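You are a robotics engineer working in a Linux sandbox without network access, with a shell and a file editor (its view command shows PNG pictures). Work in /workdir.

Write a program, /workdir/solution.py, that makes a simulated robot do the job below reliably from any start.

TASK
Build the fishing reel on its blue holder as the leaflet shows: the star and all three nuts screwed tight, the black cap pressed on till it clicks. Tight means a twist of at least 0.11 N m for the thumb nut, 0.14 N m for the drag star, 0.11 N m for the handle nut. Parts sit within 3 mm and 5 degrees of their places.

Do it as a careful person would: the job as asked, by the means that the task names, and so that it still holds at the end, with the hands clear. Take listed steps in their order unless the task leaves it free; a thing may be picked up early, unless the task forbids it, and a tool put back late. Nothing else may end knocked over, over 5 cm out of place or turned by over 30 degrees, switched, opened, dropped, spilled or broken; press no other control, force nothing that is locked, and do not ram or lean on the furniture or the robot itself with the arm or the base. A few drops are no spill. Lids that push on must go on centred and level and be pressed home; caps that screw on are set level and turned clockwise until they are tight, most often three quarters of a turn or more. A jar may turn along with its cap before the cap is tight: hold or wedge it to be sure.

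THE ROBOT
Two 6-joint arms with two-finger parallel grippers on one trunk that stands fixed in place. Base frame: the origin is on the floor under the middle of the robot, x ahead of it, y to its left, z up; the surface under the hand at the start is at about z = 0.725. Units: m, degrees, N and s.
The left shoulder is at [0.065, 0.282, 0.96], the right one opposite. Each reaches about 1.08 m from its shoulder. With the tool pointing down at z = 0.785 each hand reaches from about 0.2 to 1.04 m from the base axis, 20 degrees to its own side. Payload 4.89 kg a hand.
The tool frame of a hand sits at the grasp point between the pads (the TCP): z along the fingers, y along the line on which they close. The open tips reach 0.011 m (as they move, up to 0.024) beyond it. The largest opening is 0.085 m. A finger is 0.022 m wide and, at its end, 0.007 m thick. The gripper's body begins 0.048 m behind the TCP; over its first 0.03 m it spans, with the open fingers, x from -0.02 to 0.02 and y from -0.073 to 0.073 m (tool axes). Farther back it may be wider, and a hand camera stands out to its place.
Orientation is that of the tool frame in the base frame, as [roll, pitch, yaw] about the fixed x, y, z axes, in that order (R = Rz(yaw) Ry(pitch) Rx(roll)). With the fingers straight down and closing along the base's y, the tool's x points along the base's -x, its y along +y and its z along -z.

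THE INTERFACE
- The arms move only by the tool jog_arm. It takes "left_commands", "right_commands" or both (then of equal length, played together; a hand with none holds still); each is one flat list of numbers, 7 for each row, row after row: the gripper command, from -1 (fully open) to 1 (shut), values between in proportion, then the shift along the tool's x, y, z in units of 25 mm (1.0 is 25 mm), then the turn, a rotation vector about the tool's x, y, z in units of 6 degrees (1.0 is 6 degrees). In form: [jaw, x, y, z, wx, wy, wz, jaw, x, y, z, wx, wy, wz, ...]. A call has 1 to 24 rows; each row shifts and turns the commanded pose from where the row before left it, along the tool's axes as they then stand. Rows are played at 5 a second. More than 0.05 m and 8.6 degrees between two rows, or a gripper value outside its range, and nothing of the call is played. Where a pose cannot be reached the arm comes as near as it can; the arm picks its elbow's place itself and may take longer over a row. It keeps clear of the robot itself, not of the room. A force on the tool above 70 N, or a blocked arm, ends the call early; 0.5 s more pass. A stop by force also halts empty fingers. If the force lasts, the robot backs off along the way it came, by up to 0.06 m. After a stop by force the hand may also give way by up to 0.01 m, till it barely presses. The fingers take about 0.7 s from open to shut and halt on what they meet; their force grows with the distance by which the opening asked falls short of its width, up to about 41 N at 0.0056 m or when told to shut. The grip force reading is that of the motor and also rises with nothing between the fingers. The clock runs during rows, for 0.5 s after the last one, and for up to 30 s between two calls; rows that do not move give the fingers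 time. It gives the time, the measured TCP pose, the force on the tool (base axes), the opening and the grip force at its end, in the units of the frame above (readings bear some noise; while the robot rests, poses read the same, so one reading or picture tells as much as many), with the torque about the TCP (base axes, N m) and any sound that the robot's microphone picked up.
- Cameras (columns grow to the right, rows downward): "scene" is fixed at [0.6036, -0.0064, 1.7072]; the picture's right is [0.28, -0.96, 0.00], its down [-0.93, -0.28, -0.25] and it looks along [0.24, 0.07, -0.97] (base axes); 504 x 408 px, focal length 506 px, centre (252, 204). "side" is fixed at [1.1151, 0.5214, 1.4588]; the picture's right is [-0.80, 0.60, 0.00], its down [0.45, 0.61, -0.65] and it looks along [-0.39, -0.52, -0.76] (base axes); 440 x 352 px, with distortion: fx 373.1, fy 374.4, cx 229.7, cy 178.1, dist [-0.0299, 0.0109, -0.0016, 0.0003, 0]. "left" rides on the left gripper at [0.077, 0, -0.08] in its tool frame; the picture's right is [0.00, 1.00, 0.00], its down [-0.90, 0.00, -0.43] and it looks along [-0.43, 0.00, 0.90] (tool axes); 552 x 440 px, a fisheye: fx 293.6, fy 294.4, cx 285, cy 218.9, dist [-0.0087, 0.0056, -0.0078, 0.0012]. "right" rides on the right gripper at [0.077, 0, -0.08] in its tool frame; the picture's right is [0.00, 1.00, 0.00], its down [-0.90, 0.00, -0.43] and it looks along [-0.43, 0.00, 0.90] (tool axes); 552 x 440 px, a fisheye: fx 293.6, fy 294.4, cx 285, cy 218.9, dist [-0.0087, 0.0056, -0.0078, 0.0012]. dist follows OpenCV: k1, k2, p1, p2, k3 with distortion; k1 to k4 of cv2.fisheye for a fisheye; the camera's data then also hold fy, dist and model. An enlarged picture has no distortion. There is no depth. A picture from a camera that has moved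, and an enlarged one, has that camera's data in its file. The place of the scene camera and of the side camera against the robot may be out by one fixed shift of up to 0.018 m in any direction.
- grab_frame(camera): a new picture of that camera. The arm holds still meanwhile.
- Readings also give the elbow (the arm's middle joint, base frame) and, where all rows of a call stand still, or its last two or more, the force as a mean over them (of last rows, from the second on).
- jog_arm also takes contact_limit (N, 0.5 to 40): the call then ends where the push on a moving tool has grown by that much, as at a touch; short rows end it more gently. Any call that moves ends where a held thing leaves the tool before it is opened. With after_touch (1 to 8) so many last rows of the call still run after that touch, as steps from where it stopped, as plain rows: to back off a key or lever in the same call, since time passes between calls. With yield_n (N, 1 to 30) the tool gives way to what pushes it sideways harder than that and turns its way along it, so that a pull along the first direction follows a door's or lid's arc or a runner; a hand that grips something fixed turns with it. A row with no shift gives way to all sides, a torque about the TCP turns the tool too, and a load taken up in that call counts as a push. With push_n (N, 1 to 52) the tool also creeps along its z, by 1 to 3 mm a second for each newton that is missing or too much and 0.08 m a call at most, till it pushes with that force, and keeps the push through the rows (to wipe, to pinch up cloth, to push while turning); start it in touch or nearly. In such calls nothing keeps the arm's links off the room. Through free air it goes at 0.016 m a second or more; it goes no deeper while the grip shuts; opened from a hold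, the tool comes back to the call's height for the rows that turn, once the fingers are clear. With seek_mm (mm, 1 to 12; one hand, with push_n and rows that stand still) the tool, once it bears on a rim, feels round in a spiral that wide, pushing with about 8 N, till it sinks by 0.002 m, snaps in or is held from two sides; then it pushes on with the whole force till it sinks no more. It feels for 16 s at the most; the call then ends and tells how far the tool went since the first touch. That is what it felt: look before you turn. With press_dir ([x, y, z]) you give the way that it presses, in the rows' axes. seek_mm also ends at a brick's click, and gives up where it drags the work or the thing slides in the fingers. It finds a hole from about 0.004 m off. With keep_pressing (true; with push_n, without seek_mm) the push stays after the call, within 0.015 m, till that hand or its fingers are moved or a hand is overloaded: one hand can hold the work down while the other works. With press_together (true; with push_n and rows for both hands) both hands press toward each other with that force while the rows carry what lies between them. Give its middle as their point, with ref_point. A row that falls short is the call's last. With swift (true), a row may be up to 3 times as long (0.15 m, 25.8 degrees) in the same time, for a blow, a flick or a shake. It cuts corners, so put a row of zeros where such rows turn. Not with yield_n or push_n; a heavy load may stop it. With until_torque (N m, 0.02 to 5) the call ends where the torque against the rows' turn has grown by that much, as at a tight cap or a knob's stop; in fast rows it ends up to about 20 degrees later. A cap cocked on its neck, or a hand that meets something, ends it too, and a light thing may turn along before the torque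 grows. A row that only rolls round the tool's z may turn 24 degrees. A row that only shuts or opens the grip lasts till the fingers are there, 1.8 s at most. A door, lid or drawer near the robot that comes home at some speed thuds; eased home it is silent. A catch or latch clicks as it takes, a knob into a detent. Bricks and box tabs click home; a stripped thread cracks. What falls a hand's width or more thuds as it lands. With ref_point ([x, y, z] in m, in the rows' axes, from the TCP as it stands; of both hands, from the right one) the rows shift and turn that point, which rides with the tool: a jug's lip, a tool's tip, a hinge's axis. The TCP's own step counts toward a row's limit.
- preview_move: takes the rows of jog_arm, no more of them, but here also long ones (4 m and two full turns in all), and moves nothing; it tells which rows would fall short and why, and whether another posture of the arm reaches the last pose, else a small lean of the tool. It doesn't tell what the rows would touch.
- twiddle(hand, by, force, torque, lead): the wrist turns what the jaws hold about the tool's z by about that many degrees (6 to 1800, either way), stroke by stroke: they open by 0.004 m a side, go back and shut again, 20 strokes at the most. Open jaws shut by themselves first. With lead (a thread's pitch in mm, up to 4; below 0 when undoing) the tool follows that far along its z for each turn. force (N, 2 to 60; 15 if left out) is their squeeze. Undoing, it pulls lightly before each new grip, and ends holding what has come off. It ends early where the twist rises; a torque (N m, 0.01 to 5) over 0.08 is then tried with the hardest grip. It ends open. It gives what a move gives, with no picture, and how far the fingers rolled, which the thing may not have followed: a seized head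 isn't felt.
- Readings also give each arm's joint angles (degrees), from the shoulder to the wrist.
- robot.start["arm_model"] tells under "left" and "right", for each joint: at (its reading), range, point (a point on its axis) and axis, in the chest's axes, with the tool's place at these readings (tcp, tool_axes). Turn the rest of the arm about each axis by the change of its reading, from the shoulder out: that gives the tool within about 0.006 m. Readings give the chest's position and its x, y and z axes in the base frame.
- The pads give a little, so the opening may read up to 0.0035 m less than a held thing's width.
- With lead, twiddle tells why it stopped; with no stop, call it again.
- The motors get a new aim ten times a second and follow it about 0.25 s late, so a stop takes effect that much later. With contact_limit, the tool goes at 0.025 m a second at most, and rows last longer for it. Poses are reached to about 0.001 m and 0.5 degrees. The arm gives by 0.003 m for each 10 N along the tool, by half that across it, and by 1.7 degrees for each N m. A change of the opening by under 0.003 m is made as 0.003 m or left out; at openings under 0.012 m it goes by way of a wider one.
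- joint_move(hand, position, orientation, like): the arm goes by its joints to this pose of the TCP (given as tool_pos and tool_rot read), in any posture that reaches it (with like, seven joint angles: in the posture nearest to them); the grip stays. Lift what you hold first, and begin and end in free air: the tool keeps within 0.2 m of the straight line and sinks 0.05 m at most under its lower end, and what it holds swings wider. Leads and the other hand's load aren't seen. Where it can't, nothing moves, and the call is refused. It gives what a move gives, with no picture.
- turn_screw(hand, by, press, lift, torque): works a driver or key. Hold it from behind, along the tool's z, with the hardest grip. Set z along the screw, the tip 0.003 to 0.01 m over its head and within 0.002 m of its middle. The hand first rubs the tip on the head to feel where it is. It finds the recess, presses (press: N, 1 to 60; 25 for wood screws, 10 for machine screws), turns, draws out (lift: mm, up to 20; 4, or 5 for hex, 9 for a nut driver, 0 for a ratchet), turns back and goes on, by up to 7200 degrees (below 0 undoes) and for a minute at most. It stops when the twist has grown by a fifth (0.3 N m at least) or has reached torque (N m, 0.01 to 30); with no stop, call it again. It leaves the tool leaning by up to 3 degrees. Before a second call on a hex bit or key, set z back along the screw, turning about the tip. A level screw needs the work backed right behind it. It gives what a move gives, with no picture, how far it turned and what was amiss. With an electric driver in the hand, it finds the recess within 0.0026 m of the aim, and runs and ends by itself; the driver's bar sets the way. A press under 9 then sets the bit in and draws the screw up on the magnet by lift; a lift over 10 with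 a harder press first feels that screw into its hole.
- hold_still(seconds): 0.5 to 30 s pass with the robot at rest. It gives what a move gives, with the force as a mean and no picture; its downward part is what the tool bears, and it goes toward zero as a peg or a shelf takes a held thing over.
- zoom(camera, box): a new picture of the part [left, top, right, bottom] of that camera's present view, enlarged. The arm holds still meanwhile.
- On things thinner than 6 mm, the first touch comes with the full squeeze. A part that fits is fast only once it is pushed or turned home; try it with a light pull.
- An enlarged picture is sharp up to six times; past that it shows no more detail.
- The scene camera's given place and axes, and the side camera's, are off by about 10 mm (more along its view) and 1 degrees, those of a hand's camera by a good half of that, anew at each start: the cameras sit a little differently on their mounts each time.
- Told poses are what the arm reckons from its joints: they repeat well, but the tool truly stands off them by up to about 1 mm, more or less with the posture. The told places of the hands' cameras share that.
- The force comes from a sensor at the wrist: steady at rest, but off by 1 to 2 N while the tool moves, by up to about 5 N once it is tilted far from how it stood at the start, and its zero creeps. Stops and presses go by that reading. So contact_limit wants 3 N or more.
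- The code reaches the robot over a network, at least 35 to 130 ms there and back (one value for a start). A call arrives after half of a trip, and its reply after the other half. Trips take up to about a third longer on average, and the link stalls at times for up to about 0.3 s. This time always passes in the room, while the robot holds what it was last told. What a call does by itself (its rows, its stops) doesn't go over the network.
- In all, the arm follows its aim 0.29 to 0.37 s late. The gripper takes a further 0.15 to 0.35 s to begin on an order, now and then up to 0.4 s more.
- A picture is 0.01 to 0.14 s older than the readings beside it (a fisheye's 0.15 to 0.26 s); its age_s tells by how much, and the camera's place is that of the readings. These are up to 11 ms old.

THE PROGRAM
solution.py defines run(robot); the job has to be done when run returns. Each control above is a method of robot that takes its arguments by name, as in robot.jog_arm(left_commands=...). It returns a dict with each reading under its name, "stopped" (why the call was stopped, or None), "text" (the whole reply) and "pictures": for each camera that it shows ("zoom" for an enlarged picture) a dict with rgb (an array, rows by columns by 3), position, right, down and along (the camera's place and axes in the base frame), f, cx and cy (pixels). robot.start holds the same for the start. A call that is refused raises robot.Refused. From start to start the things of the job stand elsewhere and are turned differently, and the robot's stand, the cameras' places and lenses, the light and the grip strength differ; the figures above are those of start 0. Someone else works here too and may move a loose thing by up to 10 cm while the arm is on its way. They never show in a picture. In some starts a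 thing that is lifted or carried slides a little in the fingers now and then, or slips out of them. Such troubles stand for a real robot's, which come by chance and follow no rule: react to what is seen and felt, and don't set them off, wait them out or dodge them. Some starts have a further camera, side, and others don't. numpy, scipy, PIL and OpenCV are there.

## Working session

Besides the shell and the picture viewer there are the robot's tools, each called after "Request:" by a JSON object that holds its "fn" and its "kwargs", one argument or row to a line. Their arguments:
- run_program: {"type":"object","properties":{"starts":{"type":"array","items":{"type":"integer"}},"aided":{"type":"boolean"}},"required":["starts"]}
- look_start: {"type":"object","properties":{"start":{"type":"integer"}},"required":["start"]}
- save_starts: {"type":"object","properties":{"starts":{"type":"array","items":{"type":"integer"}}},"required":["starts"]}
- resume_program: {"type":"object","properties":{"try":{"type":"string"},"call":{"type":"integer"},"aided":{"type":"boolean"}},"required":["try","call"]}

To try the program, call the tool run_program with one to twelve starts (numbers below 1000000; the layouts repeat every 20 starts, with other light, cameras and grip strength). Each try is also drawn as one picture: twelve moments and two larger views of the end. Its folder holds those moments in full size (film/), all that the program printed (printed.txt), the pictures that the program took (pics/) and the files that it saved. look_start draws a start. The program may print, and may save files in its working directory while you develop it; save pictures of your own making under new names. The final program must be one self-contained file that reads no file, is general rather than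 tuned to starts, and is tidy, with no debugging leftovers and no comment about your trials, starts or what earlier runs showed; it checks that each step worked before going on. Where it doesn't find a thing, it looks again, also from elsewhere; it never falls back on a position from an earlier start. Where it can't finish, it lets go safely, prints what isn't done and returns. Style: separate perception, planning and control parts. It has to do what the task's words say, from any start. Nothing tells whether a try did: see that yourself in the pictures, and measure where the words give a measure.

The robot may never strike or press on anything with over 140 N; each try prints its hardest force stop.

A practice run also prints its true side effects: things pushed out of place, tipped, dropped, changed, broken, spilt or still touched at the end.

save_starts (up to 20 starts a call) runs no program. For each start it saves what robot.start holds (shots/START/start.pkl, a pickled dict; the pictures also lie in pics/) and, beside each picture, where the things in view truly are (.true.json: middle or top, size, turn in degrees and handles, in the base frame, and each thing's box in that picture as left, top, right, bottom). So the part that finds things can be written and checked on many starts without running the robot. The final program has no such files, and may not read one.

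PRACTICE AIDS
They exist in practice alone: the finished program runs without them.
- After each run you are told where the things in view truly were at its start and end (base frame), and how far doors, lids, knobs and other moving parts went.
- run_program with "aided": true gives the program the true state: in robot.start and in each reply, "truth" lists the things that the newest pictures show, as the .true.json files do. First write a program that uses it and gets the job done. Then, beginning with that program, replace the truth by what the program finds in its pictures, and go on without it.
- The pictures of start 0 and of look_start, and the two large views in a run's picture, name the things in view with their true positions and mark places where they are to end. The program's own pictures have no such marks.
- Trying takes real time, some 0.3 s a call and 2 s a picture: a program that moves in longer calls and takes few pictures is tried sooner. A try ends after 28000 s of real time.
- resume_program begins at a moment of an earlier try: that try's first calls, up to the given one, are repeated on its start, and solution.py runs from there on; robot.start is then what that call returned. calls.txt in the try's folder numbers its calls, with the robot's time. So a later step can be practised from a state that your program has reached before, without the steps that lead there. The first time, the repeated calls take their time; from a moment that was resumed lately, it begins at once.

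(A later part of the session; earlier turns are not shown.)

```bash
cd /workdir; ls; ls runs | tail -30; wc -l src/*.py dev/*.py
```

```text
dev
pics
runs
shots
solution.py
src
start0
tmp
011_start13
011_start18
011_start19
011_start4
011_start6
011_start9
012_start12
012_start13
012_start18
012_start19
012_start4
012_start6
012_start9
013_start12
013_start18
013_start19
013_start4
013_start6
013_start9
015_start6
016_start126
016_start20
016_start21
016_start23
016_start25
016_start27
016_start28
016_start31
016_start34
016_start36
    88 src/00_head.py
   145 src/10_solids.py
    95 src/20_shapes.py
    68 src/25_steps.py
   164 src/30_fit.py
    33 src/35_track.py
    28 src/40_survey.py
    52 src/45_bench.py
   226 src/50_plan.py
   162 src/60_control.py
   132 src/70_job.py
    48 dev/cal1.py
    88 dev/ctl0.py
    32 dev/dims.py
    79 dev/exp1.py
    38 dev/exp2.py
   123 dev/exp3.py
    58 dev/exp4.py
    30 dev/exp5.py
    48 dev/explib.py
    46 dev/harness.py
    12 dev/mont.py
  1193 dev/reel.py
    43 dev/tri0.py
    50 dev/vis.py
  3081 total
# NOTES (dev)
Leaflet order: 1 frame (already on holder) 2 spool 3 drive plate (shaft toward -y, studs at +-x) 4 ratchet (drive shaft)+pinion (centre shaft)
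5 main gear 6 carbon 7 steel 8 carbon 9 steel washer 10 sleeve 11 cover 12 two thumb nuts 13 black cap (click) 14 star (screw) 15 crank 16 blue nut.
Leaflet 'from above': crank drawn along y (same dir as centre->drive shaft).
Truth lists do not include the blue nut or the holder. Board top z=0.737, table 0.725. Board offset varies in 0.05 steps, never turned.
Fixed on pegs: plate, gear, ratchet, washers, star. Others are scattered (may be on table or tilted over the board edge), or on their own peg.
```

```bash
cd /workdir; cat src/00_head.py src/10_solids.py src/20_shapes.py src/25_steps.py
```

```text
"""Builds the fishing reel on its holder, in the order of the leaflet.

Lengths are millimetres, forces newtons and angles degrees; only class Hand
and class Eye convert to the robot's units.  The file has five parts: geometry,
the shapes of the parts, perception, planning, control, and then the job.
"""
from dataclasses import dataclass, field
from functools import cached_property, lru_cache
from itertools import product, takewhile

import cv2
import numpy as np
from scipy.optimize import least_squares
from scipy.spatial import ConvexHull
from scipy.spatial.transform import Rotation

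# ----------------------------------------------------------------------------
# Geometry
# ----------------------------------------------------------------------------

UP = np.array([0.0, 0.0, 1.0])


class Trouble(Exception):
    """A step did not work."""


def turn(axis, degrees):
    """Rotation matrix about an axis."""
    axis = np.asarray(axis, float)
    return Rotation.from_rotvec(axis / np.linalg.norm(axis) * np.radians(degrees)).as_matrix()


def wrap(degrees, period=360.0):
    return (degrees + period / 2) % period - period / 2


def unit(v):
    return v / np.maximum(np.linalg.norm(v, axis=-1, keepdims=True), 1e-12)


class Pose:
    """A rigid placement: the columns of R are its axes, p is its origin."""

    def __init__(self, R=None, p=(0.0, 0.0, 0.0)):
        self.R = np.eye(3) if R is None else np.array(R, float)
        self.p = np.array(p, float)

    def __matmul__(self, other):
        return Pose(self.R @ other.R, self.R @ other.p + self.p)

    def __call__(self, points):
        return np.asarray(points, float) @ self.R.T + self.p

    def inverse(self):
        return Pose(self.R.T, -self.R.T @ self.p)

    def shifted(self, by):
        return Pose(self.R, self.p + np.asarray(by, float))

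    def raised(self, by):
        return self.shifted((0.0, 0.0, by))

    def swung(self, centre, degrees, axis=UP):
        """This pose turned about a line through a point."""
        R = turn(axis, degrees)
        return Pose(R @ self.R, R @ (self.p - centre) + centre)

    @property
    def yaw(self):
        return np.degrees(np.arctan2(self.R[1, 0], self.R[0, 0]))

    @property
    def tilt(self):
        return np.degrees(np.arccos(np.clip(self.R[2, 2], -1, 1)))


def placed(x=0.0, y=0.0, z=0.0, yaw=0.0):
    return Pose(turn(UP, yaw), (x, y, z))


def tool_axes(heading, lean):
    """Fingers down and leaning by `lean` toward `heading`; the camera is on the other side."""
    return turn(UP, 180.0 + heading) @ turn((0, 1, 0), lean) @ turn((1, 0, 0), 180.0)


def angle_between(a, b):
    return np.degrees(Rotation.from_matrix(a.R.T @ b.R).magnitude())


def circle(radius, x=0.0, y=0.0):
    a = np.linspace(0, 2 * np.pi, 72, endpoint=False)
    return np.c_[x + radius * np.cos(a), y + radius * np.sin(a)]


def rectangle(x0, x1, y0, y1):
    return np.array([(x0, y0), (x1, y0), (x1, y1), (x0, y1)], float)


def hull(*outlines):
    points = np.concatenate(outlines)
    return points[ConvexHull(points).vertices]


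def along_outline(outline, step):
    """Evenly spaced points of a closed outline, and its direction at each."""
    sides = np.roll(outline, -1, 0) - outline
    lengths = np.linalg.norm(sides, axis=1)
    ends = np.cumsum(lengths)
    count = max(16, int(ends[-1] / step))
    at = (np.arange(count) + 0.5) * ends[-1] / count
    i = np.searchsorted(ends, at)
    directions = sides[i] / lengths[i, None]
    return outline[i] + directions * (at - ends[i] + lengths[i])[:, None], directions


def at_height(points, z):
    return np.c_[points, np.full(len(points), z)]


FACES = np.r_[at_height(circle(1.0)[::2], 0.0), [UP, -UP]]


@dataclass
class Block:
    """A convex prism; `shows` names those of its edges that can be relied on in a picture."""
    outline: np.ndarray
    low: float
    high: float
    shows: str = "top bottom sides"
    bevel: float = 0.0


class Shape:
    """A rigid thing made of blocks.  A hole is (x, y, radius, z of its mouth, 1 up or -1 down, bevel)."""

    def __init__(self, blocks, holes=()):
        self.blocks = blocks
        layers = [at_height(b.outline, z) for b in blocks for z in (b.low, b.high)]
        self.corners = np.concatenate(layers)
        self.middle = (self.corners.min(0) + self.corners.max(0)) / 2
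        self.radius = np.linalg.norm(self.corners - self.middle, axis=1).max()
        self.height = self.corners[:, 2].max()
        self.limits = [np.maximum(a @ FACES.T, b @ FACES.T).max(0) for a, b in zip(layers[::2], layers[1::2])]
        self.step = np.clip(self.radius / 14, 1.0, 2.0)
        rims = [(b.outline, z, up, 1, b.bevel) for b in blocks
                for name, z, up in (("top", b.high, 1), ("bottom", b.low, -1)) if name in b.shows]
        rims += [(circle(r, x, y)[::-1], z, up, 0, bevel) for x, y, r, z, up, bevel in holes]
        rows = [np.zeros((0, 8))]
        for outline, z, up, walled, bevel in rims:
            points, directions = along_outline(outline, self.step)
            inward = directions[:, ::-1] * (-1, 1)
            for inset, drop in {(bevel, 0.0), (0.0, bevel)}:
                rows.append(np.c_[at_height(points + inset * inward, z - up * drop), at_height(directions, 0.0),
                                  np.tile((up, walled), (len(points), 1))])
        self.rims = np.concatenate(rows)

    @cached_property
    def skin(self):
        """Points all over the surface, closer together on small blocks."""
        points = []
        for b in self.blocks:
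            centre = b.outline.mean(0)
            size = np.linalg.norm(b.outline - centre, axis=1).max()
            step = np.clip(size / 7, 3.0, 7.0)
            wall = np.r_[along_outline(b.outline, step)[0], b.outline[::1 + len(b.outline) // 12]]
            points += [at_height(wall, z) for z in np.linspace(b.low, b.high, 2 + int((b.high - b.low) / step))]
            for share in np.arange(1, size / step) * step / size:
                face = along_outline(centre + share * (b.outline - centre), step)[0]
                points += [at_height(face, b.low), at_height(face, b.high)]
        return np.concatenate(points)

    def edges(self, eye):
        """Points and directions of the edges that face an eye, all in the shape's own frame."""
        points, directions, up, walled = self.rims[:, :3], self.rims[:, 3:6], self.rims[:, 6], self.rims[:, 7]
        sight = eye - points
        seen = (sight[:, 2] * up > 0) | (walled * np.sum(np.cross(directions, UP) * sight, 1) > 0)
        points, directions = [points[seen]], [directions[seen]]
        for b in self.blocks:
            if "sides" in b.shows:
                sides, sight = np.roll(b.outline, -1, 0) - b.outline, eye[:2] - b.outline
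                facing = sides[:, 1] * sight[:, 0] > sides[:, 0] * sight[:, 1]
                heights = np.arange(b.low + 1.0, b.high - 0.9, self.step * 1.5)
                for corner in b.outline[facing != np.roll(facing, 1)]:
                    points.append(np.c_[np.tile(corner, (len(heights), 1)), heights])
                    directions.append(np.tile(UP, (len(heights), 1)))
        return np.concatenate(points), np.concatenate(directions)

    def reach_of_rays(self, starts, ends, grown):
        """How far along each ray (0 to 1) the shape, grown by a margin, is last left; -1 if it is missed."""
        far = np.full(len(starts), -1.0)
        rays = ends - starts
        nearest = np.clip(np.sum((self.middle - starts) * rays, 1) / np.sum(rays * rays, 1), 0, 1)
        close = np.linalg.norm(starts + nearest[:, None] * rays - self.middle, axis=1) < self.radius + 2 * abs(grown)
        if close.any():
            offset, slope = starts[close] @ FACES.T - grown, rays[close] @ FACES.T
            slope[np.abs(slope) < 1e-9] = 1e-9
            for limits in self.limits:
                t = (limits - offset) / slope
                enter, leave = np.where(slope < 0, t, 0).max(1), np.where(slope > 0, t, 1).min(1)
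                far[close] = np.maximum(far[close], np.where(enter < leave, leave, -1))
        return far


@dataclass(eq=False)
class Body:
    """A shape somewhere in the base frame."""
    shape: Shape
    pose: Pose

    def at(self, pose):
        return Body(self.shape, pose)

    @property
    def middle(self):
        return self.pose(self.shape.middle)

    @property
    def corners(self):
        return self.pose(self.shape.corners)

    @cached_property
    def relief(self):
        """The corner of a millimetre grid under the body, and the body's heights on that grid, with a margin."""
        low, high = np.floor(self.corners.min(0) - 3), np.ceil(self.corners.max(0) + 3)
        x, y = np.mgrid[low[0]:high[0], low[1]:high[1]]
        cells, inverse = np.c_[x.ravel(), y.ravel()], self.pose.inverse()
        far = self.shape.reach_of_rays(inverse(at_height(cells, low[2])), inverse(at_height(cells, high[2])), 1.2)
        return low[:2].astype(int), np.where(far < 0, 0, low[2] + far * (high[2] - low[2])).reshape(x.shape)

    def hides(self, points, eye, grown):
        inverse = self.pose.inverse()
        return self.shape.reach_of_rays(inverse(points), inverse(eye), grown) > 0


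# ----------------------------------------------------------------------------
# The robot's hand and the reel.  A part's frame has its origin in the middle
# of its foot, z up, and its axes along the holder's when it is fitted.
# ----------------------------------------------------------------------------

TABLE_Z = 725.0
BOARD_Z = 737.0
CENTRE = (0.0, 0.0)
DRIVE = (0.0, -24.0)
STUDS = ((-33.4, 5.9), (33.4, 5.9))
PILLARS = ((-20.0, -28.6), (20.0, -28.6))
LOBED = hull(circle(40.0), circle(23.0, *DRIVE))


def rod(radius, low, high, at=CENTRE, shows="top bottom sides", bevel=0.0):
    return Block(circle(radius, *at), low, high, shows, bevel)


def bore(radius, height, bevel, at=CENTRE):
    return [(*at, radius, height, 1, bevel), (*at, radius, 0.0, -1, bevel)]


def ring(radius, height, bevel, bore_radius, bore_bevel):
    return Shape([rod(radius, 0.0, height, bevel=bevel)], bore(bore_radius, height, bore_bevel))


def star_point(degrees):
    outline = np.array([(8.0, -4.4), (23.3, -2.1), (25.0, 0.0), (23.3, 2.1), (8.0, 4.4)])
    return Block(outline @ turn(UP, degrees)[:2, :2].T, 1.0, 9.0, "top bottom")


HOLDER = Shape(
    [Block(rectangle(-50, 50, -50, 50), 0.0, 9.3, "top"), rod(39.8, 10.0, 23.8, shows="top"),
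     rod(40.4, 21.0, 21.8, shows="top"), rod(2.5, 24.0, 103.0, shows="top sides"), rod(1.3, 103.0, 105.0, shows=""),
     Block(rectangle(36, 48, -24, 36), 40.0, 62.0, "")]
    + [rod(3.5, 10.0, 10.5, (x, y), "top") for x in (-42, 42) for y in (-42, 42)]
    + [rod(3.5, 24.0, 72.0, at, "top sides") for at in PILLARS]
    + [block for at in STUDS for block in (rod(4.0, 24.0, 72.0, at, "top sides"), rod(2.5, 72.0, 113.0, at, "sides"),
                                           rod(1.3, 113.0, 116.0, at, ""))])

BOARD = Shape([Block(rectangle(-140, 130, -330, 330), -12.0, 0.0, "top")])
NEST = Shape([Block(rectangle(52, 62, -30, 30) @ turn(UP, a)[:2, :2], 0.0, 8.0) for a in range(0, 360, 90)])

SHAPES = {
    "spool": Shape([rod(28.0, 0.0, 3.0, bevel=0.5), rod(26.0, 3.0, 43.0, shows="sides"), rod(28.0, 43.0, 46.0, bevel=0.5),
                    rod(8.0, 46.0, 56.0, shows="top sides", bevel=0.5)], bore(2.8, 56.0, 0.5)),
    "plate": Shape([Block(LOBED, 0.0, 4.0), rod(4.75, 4.0, 61.0, DRIVE), rod(2.5, 61.0, 78.0, DRIVE, "sides")],
                   bore(8.4, 4.0, 0.0) + bore(2.9, 4.0, 0.0, STUDS[0]) + bore(2.9, 4.0, 0.0, STUDS[1])),
    "ratchet": ring(12.8, 7.0, 0.0, 5.4, 0.8),
    "pinion": ring(6.3, 15.0, 0.0, 2.9, 0.7),
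    "gear": ring(16.7, 10.0, 0.0, 5.4, 0.8),
    "carbon washer": ring(15.0, 1.8, 0.4, 5.4, 0.4),
    "steel washer": ring(15.0, 1.8, 0.4, 5.4, 0.4),
    "sleeve": ring(8.0, 20.5, 0.4, 5.3, 0.6),
    "cover": Shape([Block(LOBED, 0.0, 30.0), rod(9.0, 30.0, 41.0, shows="top sides", bevel=0.4)],
                   [(0, 0, 3.3, 41.0, 1, 0.4), (*DRIVE, 8.8, 30.0, 1, 0.0)] + [(*at, 2.9, 30.0, 1, 0.0) for at in STUDS]),
    "thumb nut": ring(7.9, 13.0, 0.4, 2.9, 0.4),
    "cap": Shape([rod(12.0, 0.0, 14.0, bevel=0.6)], [(0, 0, 9.3, 0.0, -1, 0.0)]),
    "star": Shape([rod(10.0, 0.0, 10.0, shows="top bottom", bevel=0.4)] + [star_point(a) for a in range(30, 390, 60)],
                  bore(5.3, 10.0, 0.5)),
    "crank": Shape([rod(9.0, 0.0, 8.0, bevel=0.4), Block(rectangle(-6, 6, -45, 45), 0.0, 4.0, "top bottom")]
                   + [block for y in (-42, 42)
                      for block in (rod(9.0, 5.0, 25.0, (0, y)), rod(6.0, 25.0, 28.0, (0, y), "top"))],
                   bore(2.9, 8.0, 0.4)),
    "handle nut": Shape([rod(8.0, 0.0, 15.5), rod(5.5, 15.5, 18.0, shows="top")], [(0, 0, 2.9, 0.0, -1, 0.0)]),
}

CAMERA_MOUNT = Pose(turn((0, 1, 0), -25.45) @ turn(UP, 90.0), (77.0, 0.0, -80.0))
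SIDEWAYS = Pose([[0, 0, 1], [1, 0, 0], [0, 1, 0]])


def tip_depth(opening):
    """How far the finger tips reach past the grasp point."""
    return np.sqrt(57.1 ** 2 - (opening / 2 - 5) ** 2) - 32.46


@lru_cache(maxsize=None)
def hand_shape(opening):
    """The gripper as profiles in the tool's y and z, drawn out along its x."""
    y, z, knee = opening / 2, tip_depth(opening), 62 + 0.13 * opening
    finger = [(rectangle(y, y + 7.5, z - 37.5, z), 11),
              ([(y + 7, z - 40), (y + 14, z - 40), (y + 14, z - 10), (y + 11, z - 7), (y + 7, z - 7)], 7.5),
              ([(y, z - 55), (y + 33, z - 57), (y + 33, z - 46), (y + 19, z - 36), (y, z - 37)], 14),
              ([(max(y, 7), z - 42), (y + 14, z - 42), (y + 14, z - 55), (max(y, 7), z - 55), (7, -70), (22, -78)], 20),
              ([(y + 20, z - 50), (y + 33, z - 50), (knee, -68), (knee, -90), (knee - 25, -90)], 10)]
    blocks = [Block(hull(np.multiply(profile, (side, 1))), -half, half) for profile, half in finger for side in (1, -1)]
    palm = [((-22, 22, -70, -48), -20, 20), ((-44, 44, -105, -66), -20, 20), ((-38, 38, -200, -95), -38, 38),
            ((-19, 19, -125, -78), -54, -20), ((-17, 17, -112, -77), 60, 97)]
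    return Shape(blocks + [Block(rectangle(*box), low, high) for box, low, high in palm])


def fingers_in_view(tool, opening):
    return Body(Shape(hand_shape(round(opening)).blocks[:10]), tool @ SIDEWAYS)


@dataclass(frozen=True)
class Site:
    """Where a part is held: a wall of some width between two heights, at any heading or at the given ones."""
    width: float
    tips: float
    top: float
    at: tuple = CENTRE
    headings: tuple = tuple(range(-180, 180, 10))


SITES = {
    "spool": [Site(56.0, 30.0, 46.0)],
    "plate": [Site(9.5, 36.0, 61.0, DRIVE)],
    "ratchet": [Site(25.6, -2.5, 7.0)],
    "pinion": [Site(12.8, 2.5, 15.0)],
    "gear": [Site(33.6, 0.0, 10.0)],
    "carbon washer": [Site(30.0, -5.0, 1.8)],
    "steel washer": [Site(30.0, -5.0, 1.8)],
    "sleeve": [Site(16.0, 5.0, 20.5)],
    "cover": [Site(18.0, 31.8, 41.0)],
    "thumb nut": [Site(15.8, 2.5, 13.0)],
    "cap": [Site(24.0, 6.5, 14.0)],
    "star": [Site(50.0, 0.0, 9.0, headings=tuple(range(-180, 180, 60)))],
    "crank": [Site(18.0, 10.0, 25.0, (0.0, y)) for y in (-42.0, 42.0)],
    "handle nut": [Site(16.0, 4.0, 15.5)],
}

# The turn about its axis after which a part looks the same; the others are round.
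PERIODS = {"plate": 360.0, "cover": 360.0, "crank": 180.0, "star": 60.0}


@dataclass(frozen=True)
class Step:
    """One part of the leaflet: its place on the holder, and the part whose shaft takes it.

    `entry` is the height of its foot where the close fit begins.  A part with a `twist`
    (N m) is screwed tight, one with a `push` (N) is pressed on.
    """
    kind: str
    at: tuple
    seat: float
    entry: float
    onto: str
    twist: float = 0.0
    push: float = 0.0


LEAFLET = [
    Step("spool", CENTRE, 24.0, 105.0, "holder"),
    Step("plate", CENTRE, 72.0, 116.0, "holder"),
    Step("ratchet", DRIVE, 76.0, 135.0, "plate"),
    Step("pinion", CENTRE, 80.0, 105.0, "holder"),
    Step("gear", DRIVE, 83.0, 135.0, "plate"),
    Step("carbon washer", DRIVE, 93.0, 135.0, "plate"),
    Step("steel washer", DRIVE, 94.8, 135.0, "plate"),
    Step("carbon washer", DRIVE, 96.6, 135.0, "plate"),
    Step("steel washer", DRIVE, 98.4, 135.0, "plate"),
    Step("sleeve", DRIVE, 100.2, 135.0, "plate"),
    Step("cover", CENTRE, 76.0, 95.0, "holder"),
    Step("thumb nut", STUDS[0], 106.0, 116.0, "holder", twist=0.2),
    Step("thumb nut", STUDS[1], 106.0, 116.0, "holder", twist=0.2),
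    Step("cap", CENTRE, 107.0, 117.0, "cover", push=50.0),
    Step("star", DRIVE, 120.7, 135.0, "plate", twist=0.25),
    Step("crank", DRIVE, 131.0, 151.0, "plate"),
    Step("handle nut", DRIVE, 139.0, 151.0, "plate", twist=0.2),
]
```

```bash
cd /workdir; cat src/30_fit.py src/35_track.py src/40_survey.py src/45_bench.py
```

```text
# ----------------------------------------------------------------------------
# Perception
# ----------------------------------------------------------------------------

FAINT_EDGE = 3.0     # grey levels per pixel at which an edge counts half


def sample(image, points):
    points = np.asarray(points, np.float32)
    flat = points.reshape(len(points), -1, 2)
    values = cv2.remap(image, flat[..., 0], flat[..., 1], cv2.INTER_LINEAR)
    return values.reshape(points.shape[:-1] + image.shape[2:])


class View:
    """A picture without distortion, the camera that took it, and what of the hand is in the way."""

    def __init__(self, rgb, f, centre, camera, hand=(), valid=None):
        self.rgb, self.f, self.centre, self.camera, self.hand = rgb, f, np.array(centre, float), camera, list(hand)
        self.valid = np.ones(rgb.shape[:2], np.uint8) if valid is None else valid
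        self.valid = cv2.erode(self.valid, np.ones((7, 7)), borderValue=0)
        self.grains = {}

    @cached_property
    def gradients(self):
        smooth = cv2.GaussianBlur(self.rgb.astype(np.float32), (0, 0), 0.8)
        return [cv2.Sobel(smooth, -1, dx, 1 - dx, scale=1 / 8) * self.valid[..., None] for dx in (1, 0)]

    def grain(self, blur):
        """The direction of the edge near each pixel as a vector of twice its angle, 1 long if it is clear."""
        blur = round(blur)
        if blur not in self.grains:
            gx, gy = self.gradients
            xx, yy, xy = (gx * gx).mean(2), (gy * gy).mean(2), (gx * gy).mean(2)
            grain = np.dstack([xx - yy, 2 * xy]) / (xx + yy + (1.5 * FAINT_EDGE) ** 2)[..., None]
            self.grains[blur] = cv2.GaussianBlur(grain, (0, 0), blur) * np.hypot(1, blur / 2) if blur else grain
        return self.grains[blur]

    def project(self, points):
        local = self.camera.inverse()(points)
        return self.centre + self.f * local[..., :2] / np.maximum(local[..., 2:], 1.0)

    def scale(self, point):
        """Pixels per millimetre at a point."""
        return self.f / max((point - self.camera.p) @ self.camera.R[:, 2], 1.0)

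    def on_level(self, pixels, z):
        """Where the rays through pixels meet a level plane."""
        rays = at_height((np.atleast_2d(pixels) - self.centre) / self.f, 1.0) @ self.camera.R.T
        return self.camera.p + rays * ((z - self.camera.p[2]) / rays[:, 2:])

    def shows(self, points, others=()):
        """Which points are in the picture and not hidden."""
        seen = sample(self.valid, self.project(points)) > 0
        for bodies, grown in ((others, -0.3), (self.hand, 0.6)):
            for body in bodies:
                if seen.any():
                    seen[seen] = ~body.hides(points[seen], self.camera.p, grown)
        return seen


class Contour:
    """The edges of a body that one view should show."""

    def __init__(self, view, body, others):
        points, directions = body.shape.edges(body.pose.inverse()(view.camera.p))
        seen = view.shows(body.pose(points), [body, *others])
        self.view, self.points = view, points[seen]
        self.share = seen.mean()
        self.scale = view.scale(body.middle)
        world = body.pose(self.points)
        self.pixels = view.project(world)
        tangents = unit(view.project(world + 0.1 * directions[seen] @ body.pose.R.T) - self.pixels)
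        self.normals = np.c_[-tangents[:, 1], tangents[:, 0]]

    def find_edges(self, reach):
        """Offsets (mm) and strengths of the picture's edges on a line across each point."""
        steps = np.arange(-reach * self.scale - 1, reach * self.scale + 1, 0.5)
        n = self.normals[:, None]
        lines = self.pixels[:, None] + steps[:, None] * n
        gx, gy = (sum(sample(g, lines + k * n[..., ::-1] * (1, -1)) for k in (-1.5, 0, 1.5)) / 3
                  for g in self.view.gradients)
        across, lengthwise = gx * n[..., :1] + gy * n[..., 1:], gx * n[..., 1:] - gy * n[..., :1]
        g = np.sqrt(np.maximum((across ** 2 - lengthwise ** 2).mean(2), 0))
        before, here, after = g[:, :-2], g[:, 1:-1], g[:, 2:]
        peak = (here > before) & (here >= after)
        fraction = np.where(peak, (after - before) / np.maximum(2 * (2 * here - before - after), 1e-6), 0)
        offsets = (steps[1:-1] + 0.5 * fraction) / self.scale
        return offsets, peak * here ** 2 / (here ** 2 + FAINT_EDGE ** 2)

    def slopes(self, body):
        """How each point moves across its edge (mm) as the body shifts (mm) and turns about its middle (degrees)."""
        world = body.pose(self.points)
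        moved = [self.view.project(world + 0.1 * axis) - self.pixels for axis in np.eye(3)]
        shift = np.stack([np.sum(m * self.normals, 1) for m in moved], 1) / (0.1 * self.scale)
        return np.c_[shift, np.radians(np.cross(world - body.middle, shift))]


def contours(views, body, others):
    found = [Contour(view, body, others) for view in views]
    return [c for c in found if len(c.points) >= 12]


def nudged(body, by):
    """The body shifted by by[:3] and turned by the rotation vector by[3:] about its middle."""
    R = Rotation.from_rotvec(by[3:], degrees=True).as_matrix()
    return body.at(Pose(R @ body.pose.R, R @ (body.pose.p - body.middle) + body.middle + by[:3]))


def grid(*spans, step=1.0):
    axes = [np.arange(-(s // step), s // step + 1) * step for s in spans]
    return np.stack(np.meshgrid(*axes, indexing="ij"), -1).reshape(-1, len(spans))


def search(views, body, others, spans, step=1.0):
    """Shifts a body by up to `spans` along x, y and z, to where its edges lie best on those of the pictures."""
    shifts = grid(*spans, step=step)
    total, weight = np.zeros(len(shifts)), 1e-9
    for c in contours(views, body, others):
        view, pick = c.view, slice(None, None, 1 + len(c.points) // 110)
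        local = np.float32(view.camera.inverse()(body.pose(c.points[pick])))
        nx, ny = c.normals[pick].T
        grain = view.grain(0.35 * step * c.scale)
        for first in range(0, len(shifts), 8000):
            moved = local + np.float32(shifts[first:first + 8000] @ view.camera.R)[:, None]
            found = sample(grain, view.centre + view.f * moved[..., :2] / moved[..., 2:])
            total[first:first + 8000] += c.share * (found[..., 0] @ (nx * nx - ny * ny) + found[..., 1] @ (2 * nx * ny)) / len(nx)
        weight += c.share
    best = np.argmax(total)
    return total[best] / weight, body.at(body.pose.shifted(shifts[best]))


def refine(views, body, others, doubt, expected=None, slack=0.9):
    """Fits a body's pose to the edges near it.

    `doubt` holds how far each of the six freedoms may be from `expected`.  Returns the
    share of the body's edges that the pictures confirm, and the fitted body.
    """
    expected, stiffness = expected or body, 1 / np.square(doubt)
    support = 0.0
    for blur in (slack, slack / 2, 0.22):
        found = contours(views, body, others)
        if not found:
            return 0.0, body
        terms = [(c, c.slopes(body), *c.find_edges(3 * blur + 0.3)) for c in found]
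        astray = np.r_[body.middle - expected.middle,
                       Rotation.from_matrix(body.pose.R @ expected.pose.R.T).as_rotvec(degrees=True)]
        by = np.zeros(6)
        for _ in range(6):
            normal, pull, matches = np.diag(stiffness), -stiffness * astray, []
            for c, slopes, offsets, strengths in terms:
                misses = offsets - (slopes @ by)[:, None]
                weights = strengths * np.exp(-0.5 * misses ** 2 / (blur ** 2 + (0.5 / c.scale) ** 2))
                matches.append(np.max(strengths * np.exp(-0.5 * misses ** 2 / (0.3 ** 2 + (0.7 / c.scale) ** 2)), 1))
                weights *= strengths ** 4
                weights *= 40 * min(c.scale, 5) / np.sqrt(60 * len(slopes)) / (weights.sum(1, keepdims=True) + 0.1)
                normal += slopes.T @ (slopes * weights.sum(1)[:, None])
                pull += slopes.T @ (weights * offsets).sum(1)
            by = np.linalg.solve(normal, pull)
            support = np.concatenate(matches).mean()
        body = nudged(body, by)
    return support, body


RESTING = (2.0, 2.0, 0.8, 0.25, 0.25, 3.0)     # doubts about a part that stands where it is expected
ASKEW = (3.0, 3.0, 4.0, 4.0, 4.0, 5.0)


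def track(views, body, others, doubt, spans):
    """Fits a body near where it is expected; farther off or tilted only where that fits clearly better."""
    near = refine(views, body, others, doubt)
    found = search(views, body, others, spans, step=max(0.5, np.prod(np.add(spans, 0.5)) ** (1 / 3) / 9))[1]
    level = refine(views, found, others, doubt)
    askew = refine(views, found, others, ASKEW, slack=1.5)
    return max((near, 0.0), (level, 0.04), (askew, 0.09), key=lambda fit: fit[0][0] - fit[1])[0]


def fit_mount(sightings, holder):
    """The camera's mount and the holder's pose, from pairs of a tool pose and the holder's pose in the camera."""
    marks = np.array([(x, y, 15.0) for x in (-42, 42) for y in (-42, 42)] + [(*at, 100.0) for at in STUDS])

    def unpack(x):
        mount = CAMERA_MOUNT @ Pose(Rotation.from_rotvec(x[3:6], degrees=True).as_matrix(), x[:3])
        return mount, nudged(holder, x[6:]).pose

    def misses(x):
        mount, pose = unpack(x)
        found = [x / (8, 8, 10, 1, 1, 1, 20, 20, 20, 0.15, 0.15, 5), [(pose.p[2] - BOARD_Z) / 0.7]]
        for tool, seen in sightings:
            rays, miss = unit(seen(marks)), ((tool @ mount).inverse() @ pose)(marks) - seen(marks)
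            found.append((miss - 0.8 * rays * np.sum(miss * rays, 1, keepdims=True)).ravel() / 0.3)
        return np.concatenate(found)

    best = least_squares(misses, np.zeros(12), loss="soft_l1")
    return *unpack(best.x), 0.3 * np.sqrt(np.mean(best.fun[13:] ** 2))


def top_view(view, pose, low, high, step=1.0):
    """The picture as laid on the level of a pose; rows run along the pose's x and columns along its y."""
    x, y = np.mgrid[low[0]:high[0]:step, low[1]:high[1]:step]
    pixels = view.project(pose(np.dstack([x, y, 0 * x])))
    return sample(view.rgb, pixels), sample(view.valid, pixels) > 0


def find_holder(view, around, span):
    """The holder's rough place: a red disc in a blue square."""
    rgb, valid = top_view(view, placed(*around[:2], BOARD_Z + 18), (-span, -span), (span, span), 2.0)
    r, g, b = np.moveaxis(np.log(np.float32(rgb) + 8), -1, 0)
    radius = 2.0 * np.hypot(*np.mgrid[-32:33, -32:33])
    red, blue = (np.maximum(0, cv2.filter2D(valid * (tint - np.median(tint[valid])), -1, area / area.sum())) for tint, area in
                 ((r - g, radius < 38), (b - (r + g) / 2, (radius > 42) & (radius < 56))))
    score = red * blue
    return placed(*(around[:2] - span + 2.0 * np.array(np.unravel_index(score.argmax(), score.shape))), BOARD_Z)


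def fit_holder(view, rough):
    """The holder's pose as one view has it, starting from a rough place."""
    body = Body(HOLDER, rough)
    body = search([view], body, [], (18, 18, 24), 3.0)[1]
    body = search([view], body, [], (3, 3, 5), 0.7)[1]
    for slack in (2.0, 0.9):
        support, body = refine([view], body, [], (10, 10, 10, 1.5, 1.5, 3.0), slack=slack)
    return support, body.pose


@dataclass(eq=False)
class Part:
    kind: str
    body: Body


class Bench:
    """What is known about the table: the board, the holder, and the loose and the fitted parts."""

    def __init__(self, board):
        self.board = board
        self.holder = Part("holder", Body(HOLDER, board.pose))
        self.loose, self.fitted = [], []
        x, y = np.mgrid[0:1400, 0:1800] + Relief.ORIGIN[:, None, None] - board.pose.p[:2, None, None]
        clutter = np.maximum(np.clip(2 * (x - 170), 0, 320), 80 * (np.abs(y) > 385))
        heights = np.where((np.abs(x + 5) < 136) & (np.abs(y) < 331), BOARD_Z, TABLE_Z + clutter)
        self.ground = Relief(np.float32(heights)).with_bodies([Body(NEST, board.pose)])

    @property
    def reel(self):
        return [self.holder, *self.fitted]

    def bodies(self, without=None):
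        return [part.body for part in self.reel + self.loose if part is not without]

    def relief(self, without=None):
        return self.ground.with_bodies(self.bodies(without))

    def move_reel(self, holder_pose):
        change = holder_pose @ self.holder.body.pose.inverse()
        for part in self.reel:
            part.body = part.body.at(change @ part.body.pose)

    def base_of(self, step):
        return next(part for part in self.reel if part.kind == step.onto)

    def seat(self, step):
        """Where a step's part belongs."""
        base = self.base_of(step)
        level = next((s.seat for s in LEAFLET if s.kind == base.kind), 0.0)
        x, y, _ = base.body.pose((*step.at, step.seat - level))
        return placed(x, y, self.holder.body.pose.p[2] + step.seat, self.holder.body.pose.yaw)

    def measure_reel(self, views, step):
        base = self.base_of(step)
        support, holder = track(views, self.holder.body, self.bodies(self.holder), (1.5, 1.5, 0.7, 0.1, 0.1, 1.0), (5, 5, 0))
        self.move_reel(holder.pose)
        if base is not self.holder:
            base.body = refine(views, base.body, self.bodies(base), (0.5, 0.5, 0.3, 0.15, 0.15, 0.5))[1]
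        return support
```

```bash
cd /workdir; cat src/50_plan.py
```

```text
# ----------------------------------------------------------------------------
# Planning
# ----------------------------------------------------------------------------

SIDES = {"left": 1, "right": -1}
ROLL_LIMIT = 162.0
LEANS = (0, 6, 12, 18, 24, 30)
PLAY = 9.0           # how much wider than a part the fingers open


def arm_base(side):
    return np.array([60.0, 420.0 * SIDES[side], 960.0])


def stretch(side, tool):
    """How much further the arm could stretch at a tool pose, and the angle of its last joint there."""
    x, _, z = tool.R.T
    wrist = tool.p - 242 * z - arm_base(side)
    bearing = np.arctan2(wrist[1], wrist[0]) + np.arcsin(SIDES[side] * 134 / max(np.hypot(*wrist[:2]), 134))
    ahead = np.array([np.cos(bearing), np.sin(bearing), 0.0])
    link = unit(np.array([-z[2] * ahead[0], -z[2] * ahead[1], z @ ahead]))
    end = wrist - 100 * link
    return 817 - np.hypot(end @ ahead, end[2]), np.degrees(np.arctan2(link @ tool.R[:, 1], -link @ x))


def strain(side, *tools):
    """A cost for postures near the arm's limits; infinite beyond them."""
    reserves, rolls = np.array([stretch(side, tool) for tool in tools]).T
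    reserve, roll = reserves.min(), np.abs(rolls).max()
    return np.inf if reserve < 4 or roll > ROLL_LIMIT else max(0.0, 1 - reserve / 25) + 3 / (reserve + 15) + roll / 400


def pulled_in(side, tool):
    """The nearest pose at the same height that the arm reaches."""
    while stretch(side, tool)[0] < 4:
        tool = tool.shifted(2 * unit((arm_base(side) - tool.p) * (1, 1, 0)))
    return tool


def line(side, start, goal, step, finer=1):
    """Poses from after start up to goal, turning the way round that keeps the last joint in its range."""
    q = Rotation.from_matrix(goal.R @ start.R.T).as_quat()
    rolled = stretch(side, start)[1] - stretch(side, goal)[1]
    yaw = rolled + wrap(np.degrees(2 * np.arctan2(q[2], q[3])) - rolled)
    rest = Rotation.from_matrix(start.R.T @ turn(UP, -yaw) @ goal.R).as_rotvec(degrees=True)
    count = finer * int(1 + max(np.linalg.norm(goal.p - start.p) / step, np.hypot(yaw, np.linalg.norm(rest)) / 8.0))
    return [Pose(turn(UP, yaw * t) @ start.R @ Rotation.from_rotvec(rest * t, degrees=True).as_matrix(),
                 start.p + t * (goal.p - start.p)) for t in np.arange(1, count + 1) / count]


class Relief:
    """The height of everything on the table, on a millimetre grid."""
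    ORIGIN = np.array([0, -900])

    def __init__(self, heights):
        self.heights = heights

    def with_bodies(self, bodies):
        heights = self.heights.copy()
        for body in bodies:
            corner, patch = body.relief
            i, j = corner - self.ORIGIN
            window = heights[i:i + patch.shape[0], j:j + patch.shape[1]]
            np.maximum(window, patch, out=window)
        return Relief(heights)

    def widened(self, by):
        return Relief(cv2.dilate(self.heights, cv2.getStructuringElement(cv2.MORPH_ELLIPSE, (2 * by + 1,) * 2)))

    @cached_property
    def wide(self):
        return self.widened(2)

    def under(self, points):
        cells = np.clip(np.rint(points[..., :2] - self.ORIGIN), 0, np.subtract(self.heights.shape, 1)).astype(int)
        return self.heights[cells[..., 0], cells[..., 1]]

    def gap(self, points):
        """How far points could sink before one of them touches."""
        return float(np.min(points[:, 2] - self.under(points)))


@lru_cache(maxsize=None)
def hand_skin(opening, shutting_to):
    """The gripper's surface in the tool frame, as deep as its fingers get while they shut."""
    points = SIDEWAYS(hand_shape(opening).skin)
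    return points[points[:, 2] > -160] + UP * (tip_depth(shutting_to) - tip_depth(opening))


def skin_at(site):
    return hand_skin(round(min(site.width + PLAY, 85)), round(site.width))


def route(side, start, goal, skin, relief, loaded, clearance=10.0):
    """Poses from start to goal, over whatever is in the way; a load is carried low and slowly."""
    wide, finer = relief.widened(7), 4
    level = goal.raised(min(0.0, start.p[2] - goal.p[2])) if loaded else goal
    poses = [start] + line(side, start, level, 22.0 if loaded else 40.0, finer)
    for _ in range(2):
        needs = np.array([pose.p[2] + max(0.0, clearance - wide.gap(pose(skin))) for pose in poses])
        needs = np.array([needs[max(0, i - finer):i + finer + 1].max() for i in range(len(poses))])
        needs = np.minimum(np.maximum.accumulate(needs), np.maximum.accumulate(needs[::-1])[::-1])
        poses = [pulled_in(side, pose.raised(z - pose.p[2])) for pose, z in zip(poses, needs)]
    corners = [start] + poses[::finer] + [goal]
    return [pose for a, b in zip(corners, corners[1:]) for pose in line(side, a, b, 45.0)]


def cleared(side, tool, skin, relief, clearance=10.0):
    """A pose raised until it is clear of everything."""
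    return pulled_in(side, tool.raised(max(0.0, clearance - relief.widened(7).gap(tool(skin)))))


def viewpoints(side, tool, mount, skin, body, others, relief):
    """Two poses, rolled from the given one, from which the hand's camera sees most of a body."""
    found = []
    for roll in (0, 60, -60, 120, -120):
        pose = cleared(side, tool @ placed(yaw=roll), skin, relief)
        if abs(stretch(side, tool)[1] + roll) < ROLL_LIMIT:
            eye, marks = (pose @ mount).p, body.pose(body.shape.skin[::1 + len(body.shape.skin) // 60])
            hidden = np.any([other.hides(marks, eye, 0.0) for other in others], axis=0).mean()
            found.append((hidden + abs(roll) / 300 + (pose.p[2] - tool.p[2]) / 300, pose))
    return [pose for _, pose in sorted(found, key=lambda pair: pair[0])[1::-1]]


def calibration_poses(side, target):
    """Tool poses from which the hand's camera sees the holder from several sides and distances."""
    bearing = np.degrees(np.arctan2(*(target - arm_base(side))[1::-1]))
    poses = []
    for swing, extra, roll, distance in ((0, 0, 0, 200), (0, 0, -90, 140), (0, 0, 0, 140), (0, 0, 90, 140), (0, 25, 0, 140),
                                         (35, 12, 0, 160), (-35, 12, 0, 160)):
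        for lean in range(0, 40, 3):
            R = tool_axes(bearing + swing, lean + extra) @ turn(UP, roll)
            if stretch(side, Pose(R, target - distance * R[:, 2]))[0] > 20:
                poses.append(Pose(R, target - distance * R[:, 2]))
                break
    return poses


def grasp_at(site, heading, lean, tips):
    """The tool's pose in a part's frame, with the lowest corner of the pads at the height `tips`."""
    side = 1 if lean >= 0 else -1
    corner = turn(UP, heading) @ (-side * 11 * (1 - abs(lean) / 50), 0, 0) + (*site.at, tips)
    R = tool_axes(heading, lean)
    return Pose(R, corner - R @ (11 * side, 0, tip_depth(site.width)))


def spare_height(site, lean):
    """How much higher than usual the pads may sit and still hold."""
    lost = 11 * (1 - abs(lean) / 50) * np.tan(np.radians(abs(lean)))
    return site.top - site.tips - lost - min(4.5, 0.7 * site.top)


@dataclass
class Carry:
    """How a part is to be taken from where it lies to `goal`, and let go `drop` above it."""
    cost: float
    side: str
    site: Site
    grasp: Pose
    goal: Pose
    drop: float


def grasps(side, site, lean, pose, relief):
    """The grasps that are free where a part lies, with their costs."""
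    skin, found, wide = skin_at(site), [], relief.wide
    for heading in site.headings:
        grasp = grasp_at(site, heading, lean, site.tips)
        cost = strain(side, pose @ grasp, (pose @ grasp).raised(60))
        if cost < np.inf:
            points = (pose @ grasp)(skin)
            rise = max(0.0, 0.4 - relief.gap(points))
            if rise <= spare_height(site, lean):
                tight = wide.gap(points) + rise < 0
                found.append((cost + 0.15 * rise + 0.4 * tight, grasp.raised(rise)))
    return sorted(found, key=lambda pair: pair[0])


def carries(kind, pose, goal, period, headroom, max_drop, there, here):
    """The ways to take a part from `pose` to `goal`, or to that turned by a multiple of `period`; best first.

    `there` is the relief with the part in it, `here` the one without.
    """
    found = []
    for side, site, lean in product(SIDES, SITES[kind], LEANS):
        options = grasps(side, site, lean, pose, there)
        for cost, grasp in options if period > 10 else options[:1]:
            for yaw in np.arange(0, 360, period):
                place = goal @ placed(yaw=yaw)
                total = cost + strain(side, place @ grasp, (place @ grasp).raised(headroom)) + lean / 20
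                if total < np.inf:
                    points = (place @ grasp)(skin_at(site))
                    drop = max(0.0, 0.4 - here.gap(points))
                    if drop <= max_drop:
                        total += 0.1 * drop + 0.4 * (here.wide.gap(points) + drop < 0)
                        total += abs(stretch(side, place @ grasp)[1] - stretch(side, pose @ grasp)[1]) / 900
                        found.append(Carry(total, side, site, grasp, place, drop))
    return sorted(found, key=lambda carry: carry.cost)


@dataclass
class Strokes:
    """How a nut is turned: the hand grips at the heading `first` and turns clockwise by `span`."""
    side: str
    site: Site
    lean: float
    first: float
    span: float


def plan_strokes(site, seat, travel, relief):
    """The longest turn that either hand can give a nut on its way down to `seat`."""
    found = []
    for side, lean in product(SIDES, LEANS):
        free = []
        for heading in range(-180, 180, 5):
            tool = seat @ grasp_at(site, heading, lean, site.tips)
            if strain(side, tool, tool.raised(travel)) < np.inf and relief.gap(tool(skin_at(site))) > 0:
                free.append((stretch(side, tool)[1], heading))
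        free.sort()
        for i, (_, first) in enumerate(free):
            run = takewhile(lambda pair: wrap(first - 5 * pair[0] - pair[1][1]) == 0, enumerate(free[i:]))
            found.append(Strokes(side, site, lean, first, 5.0 * (len(list(run)) - 1)))
    return max(found, key=lambda strokes: strokes.span - 2 * strokes.lean, default=None)
```

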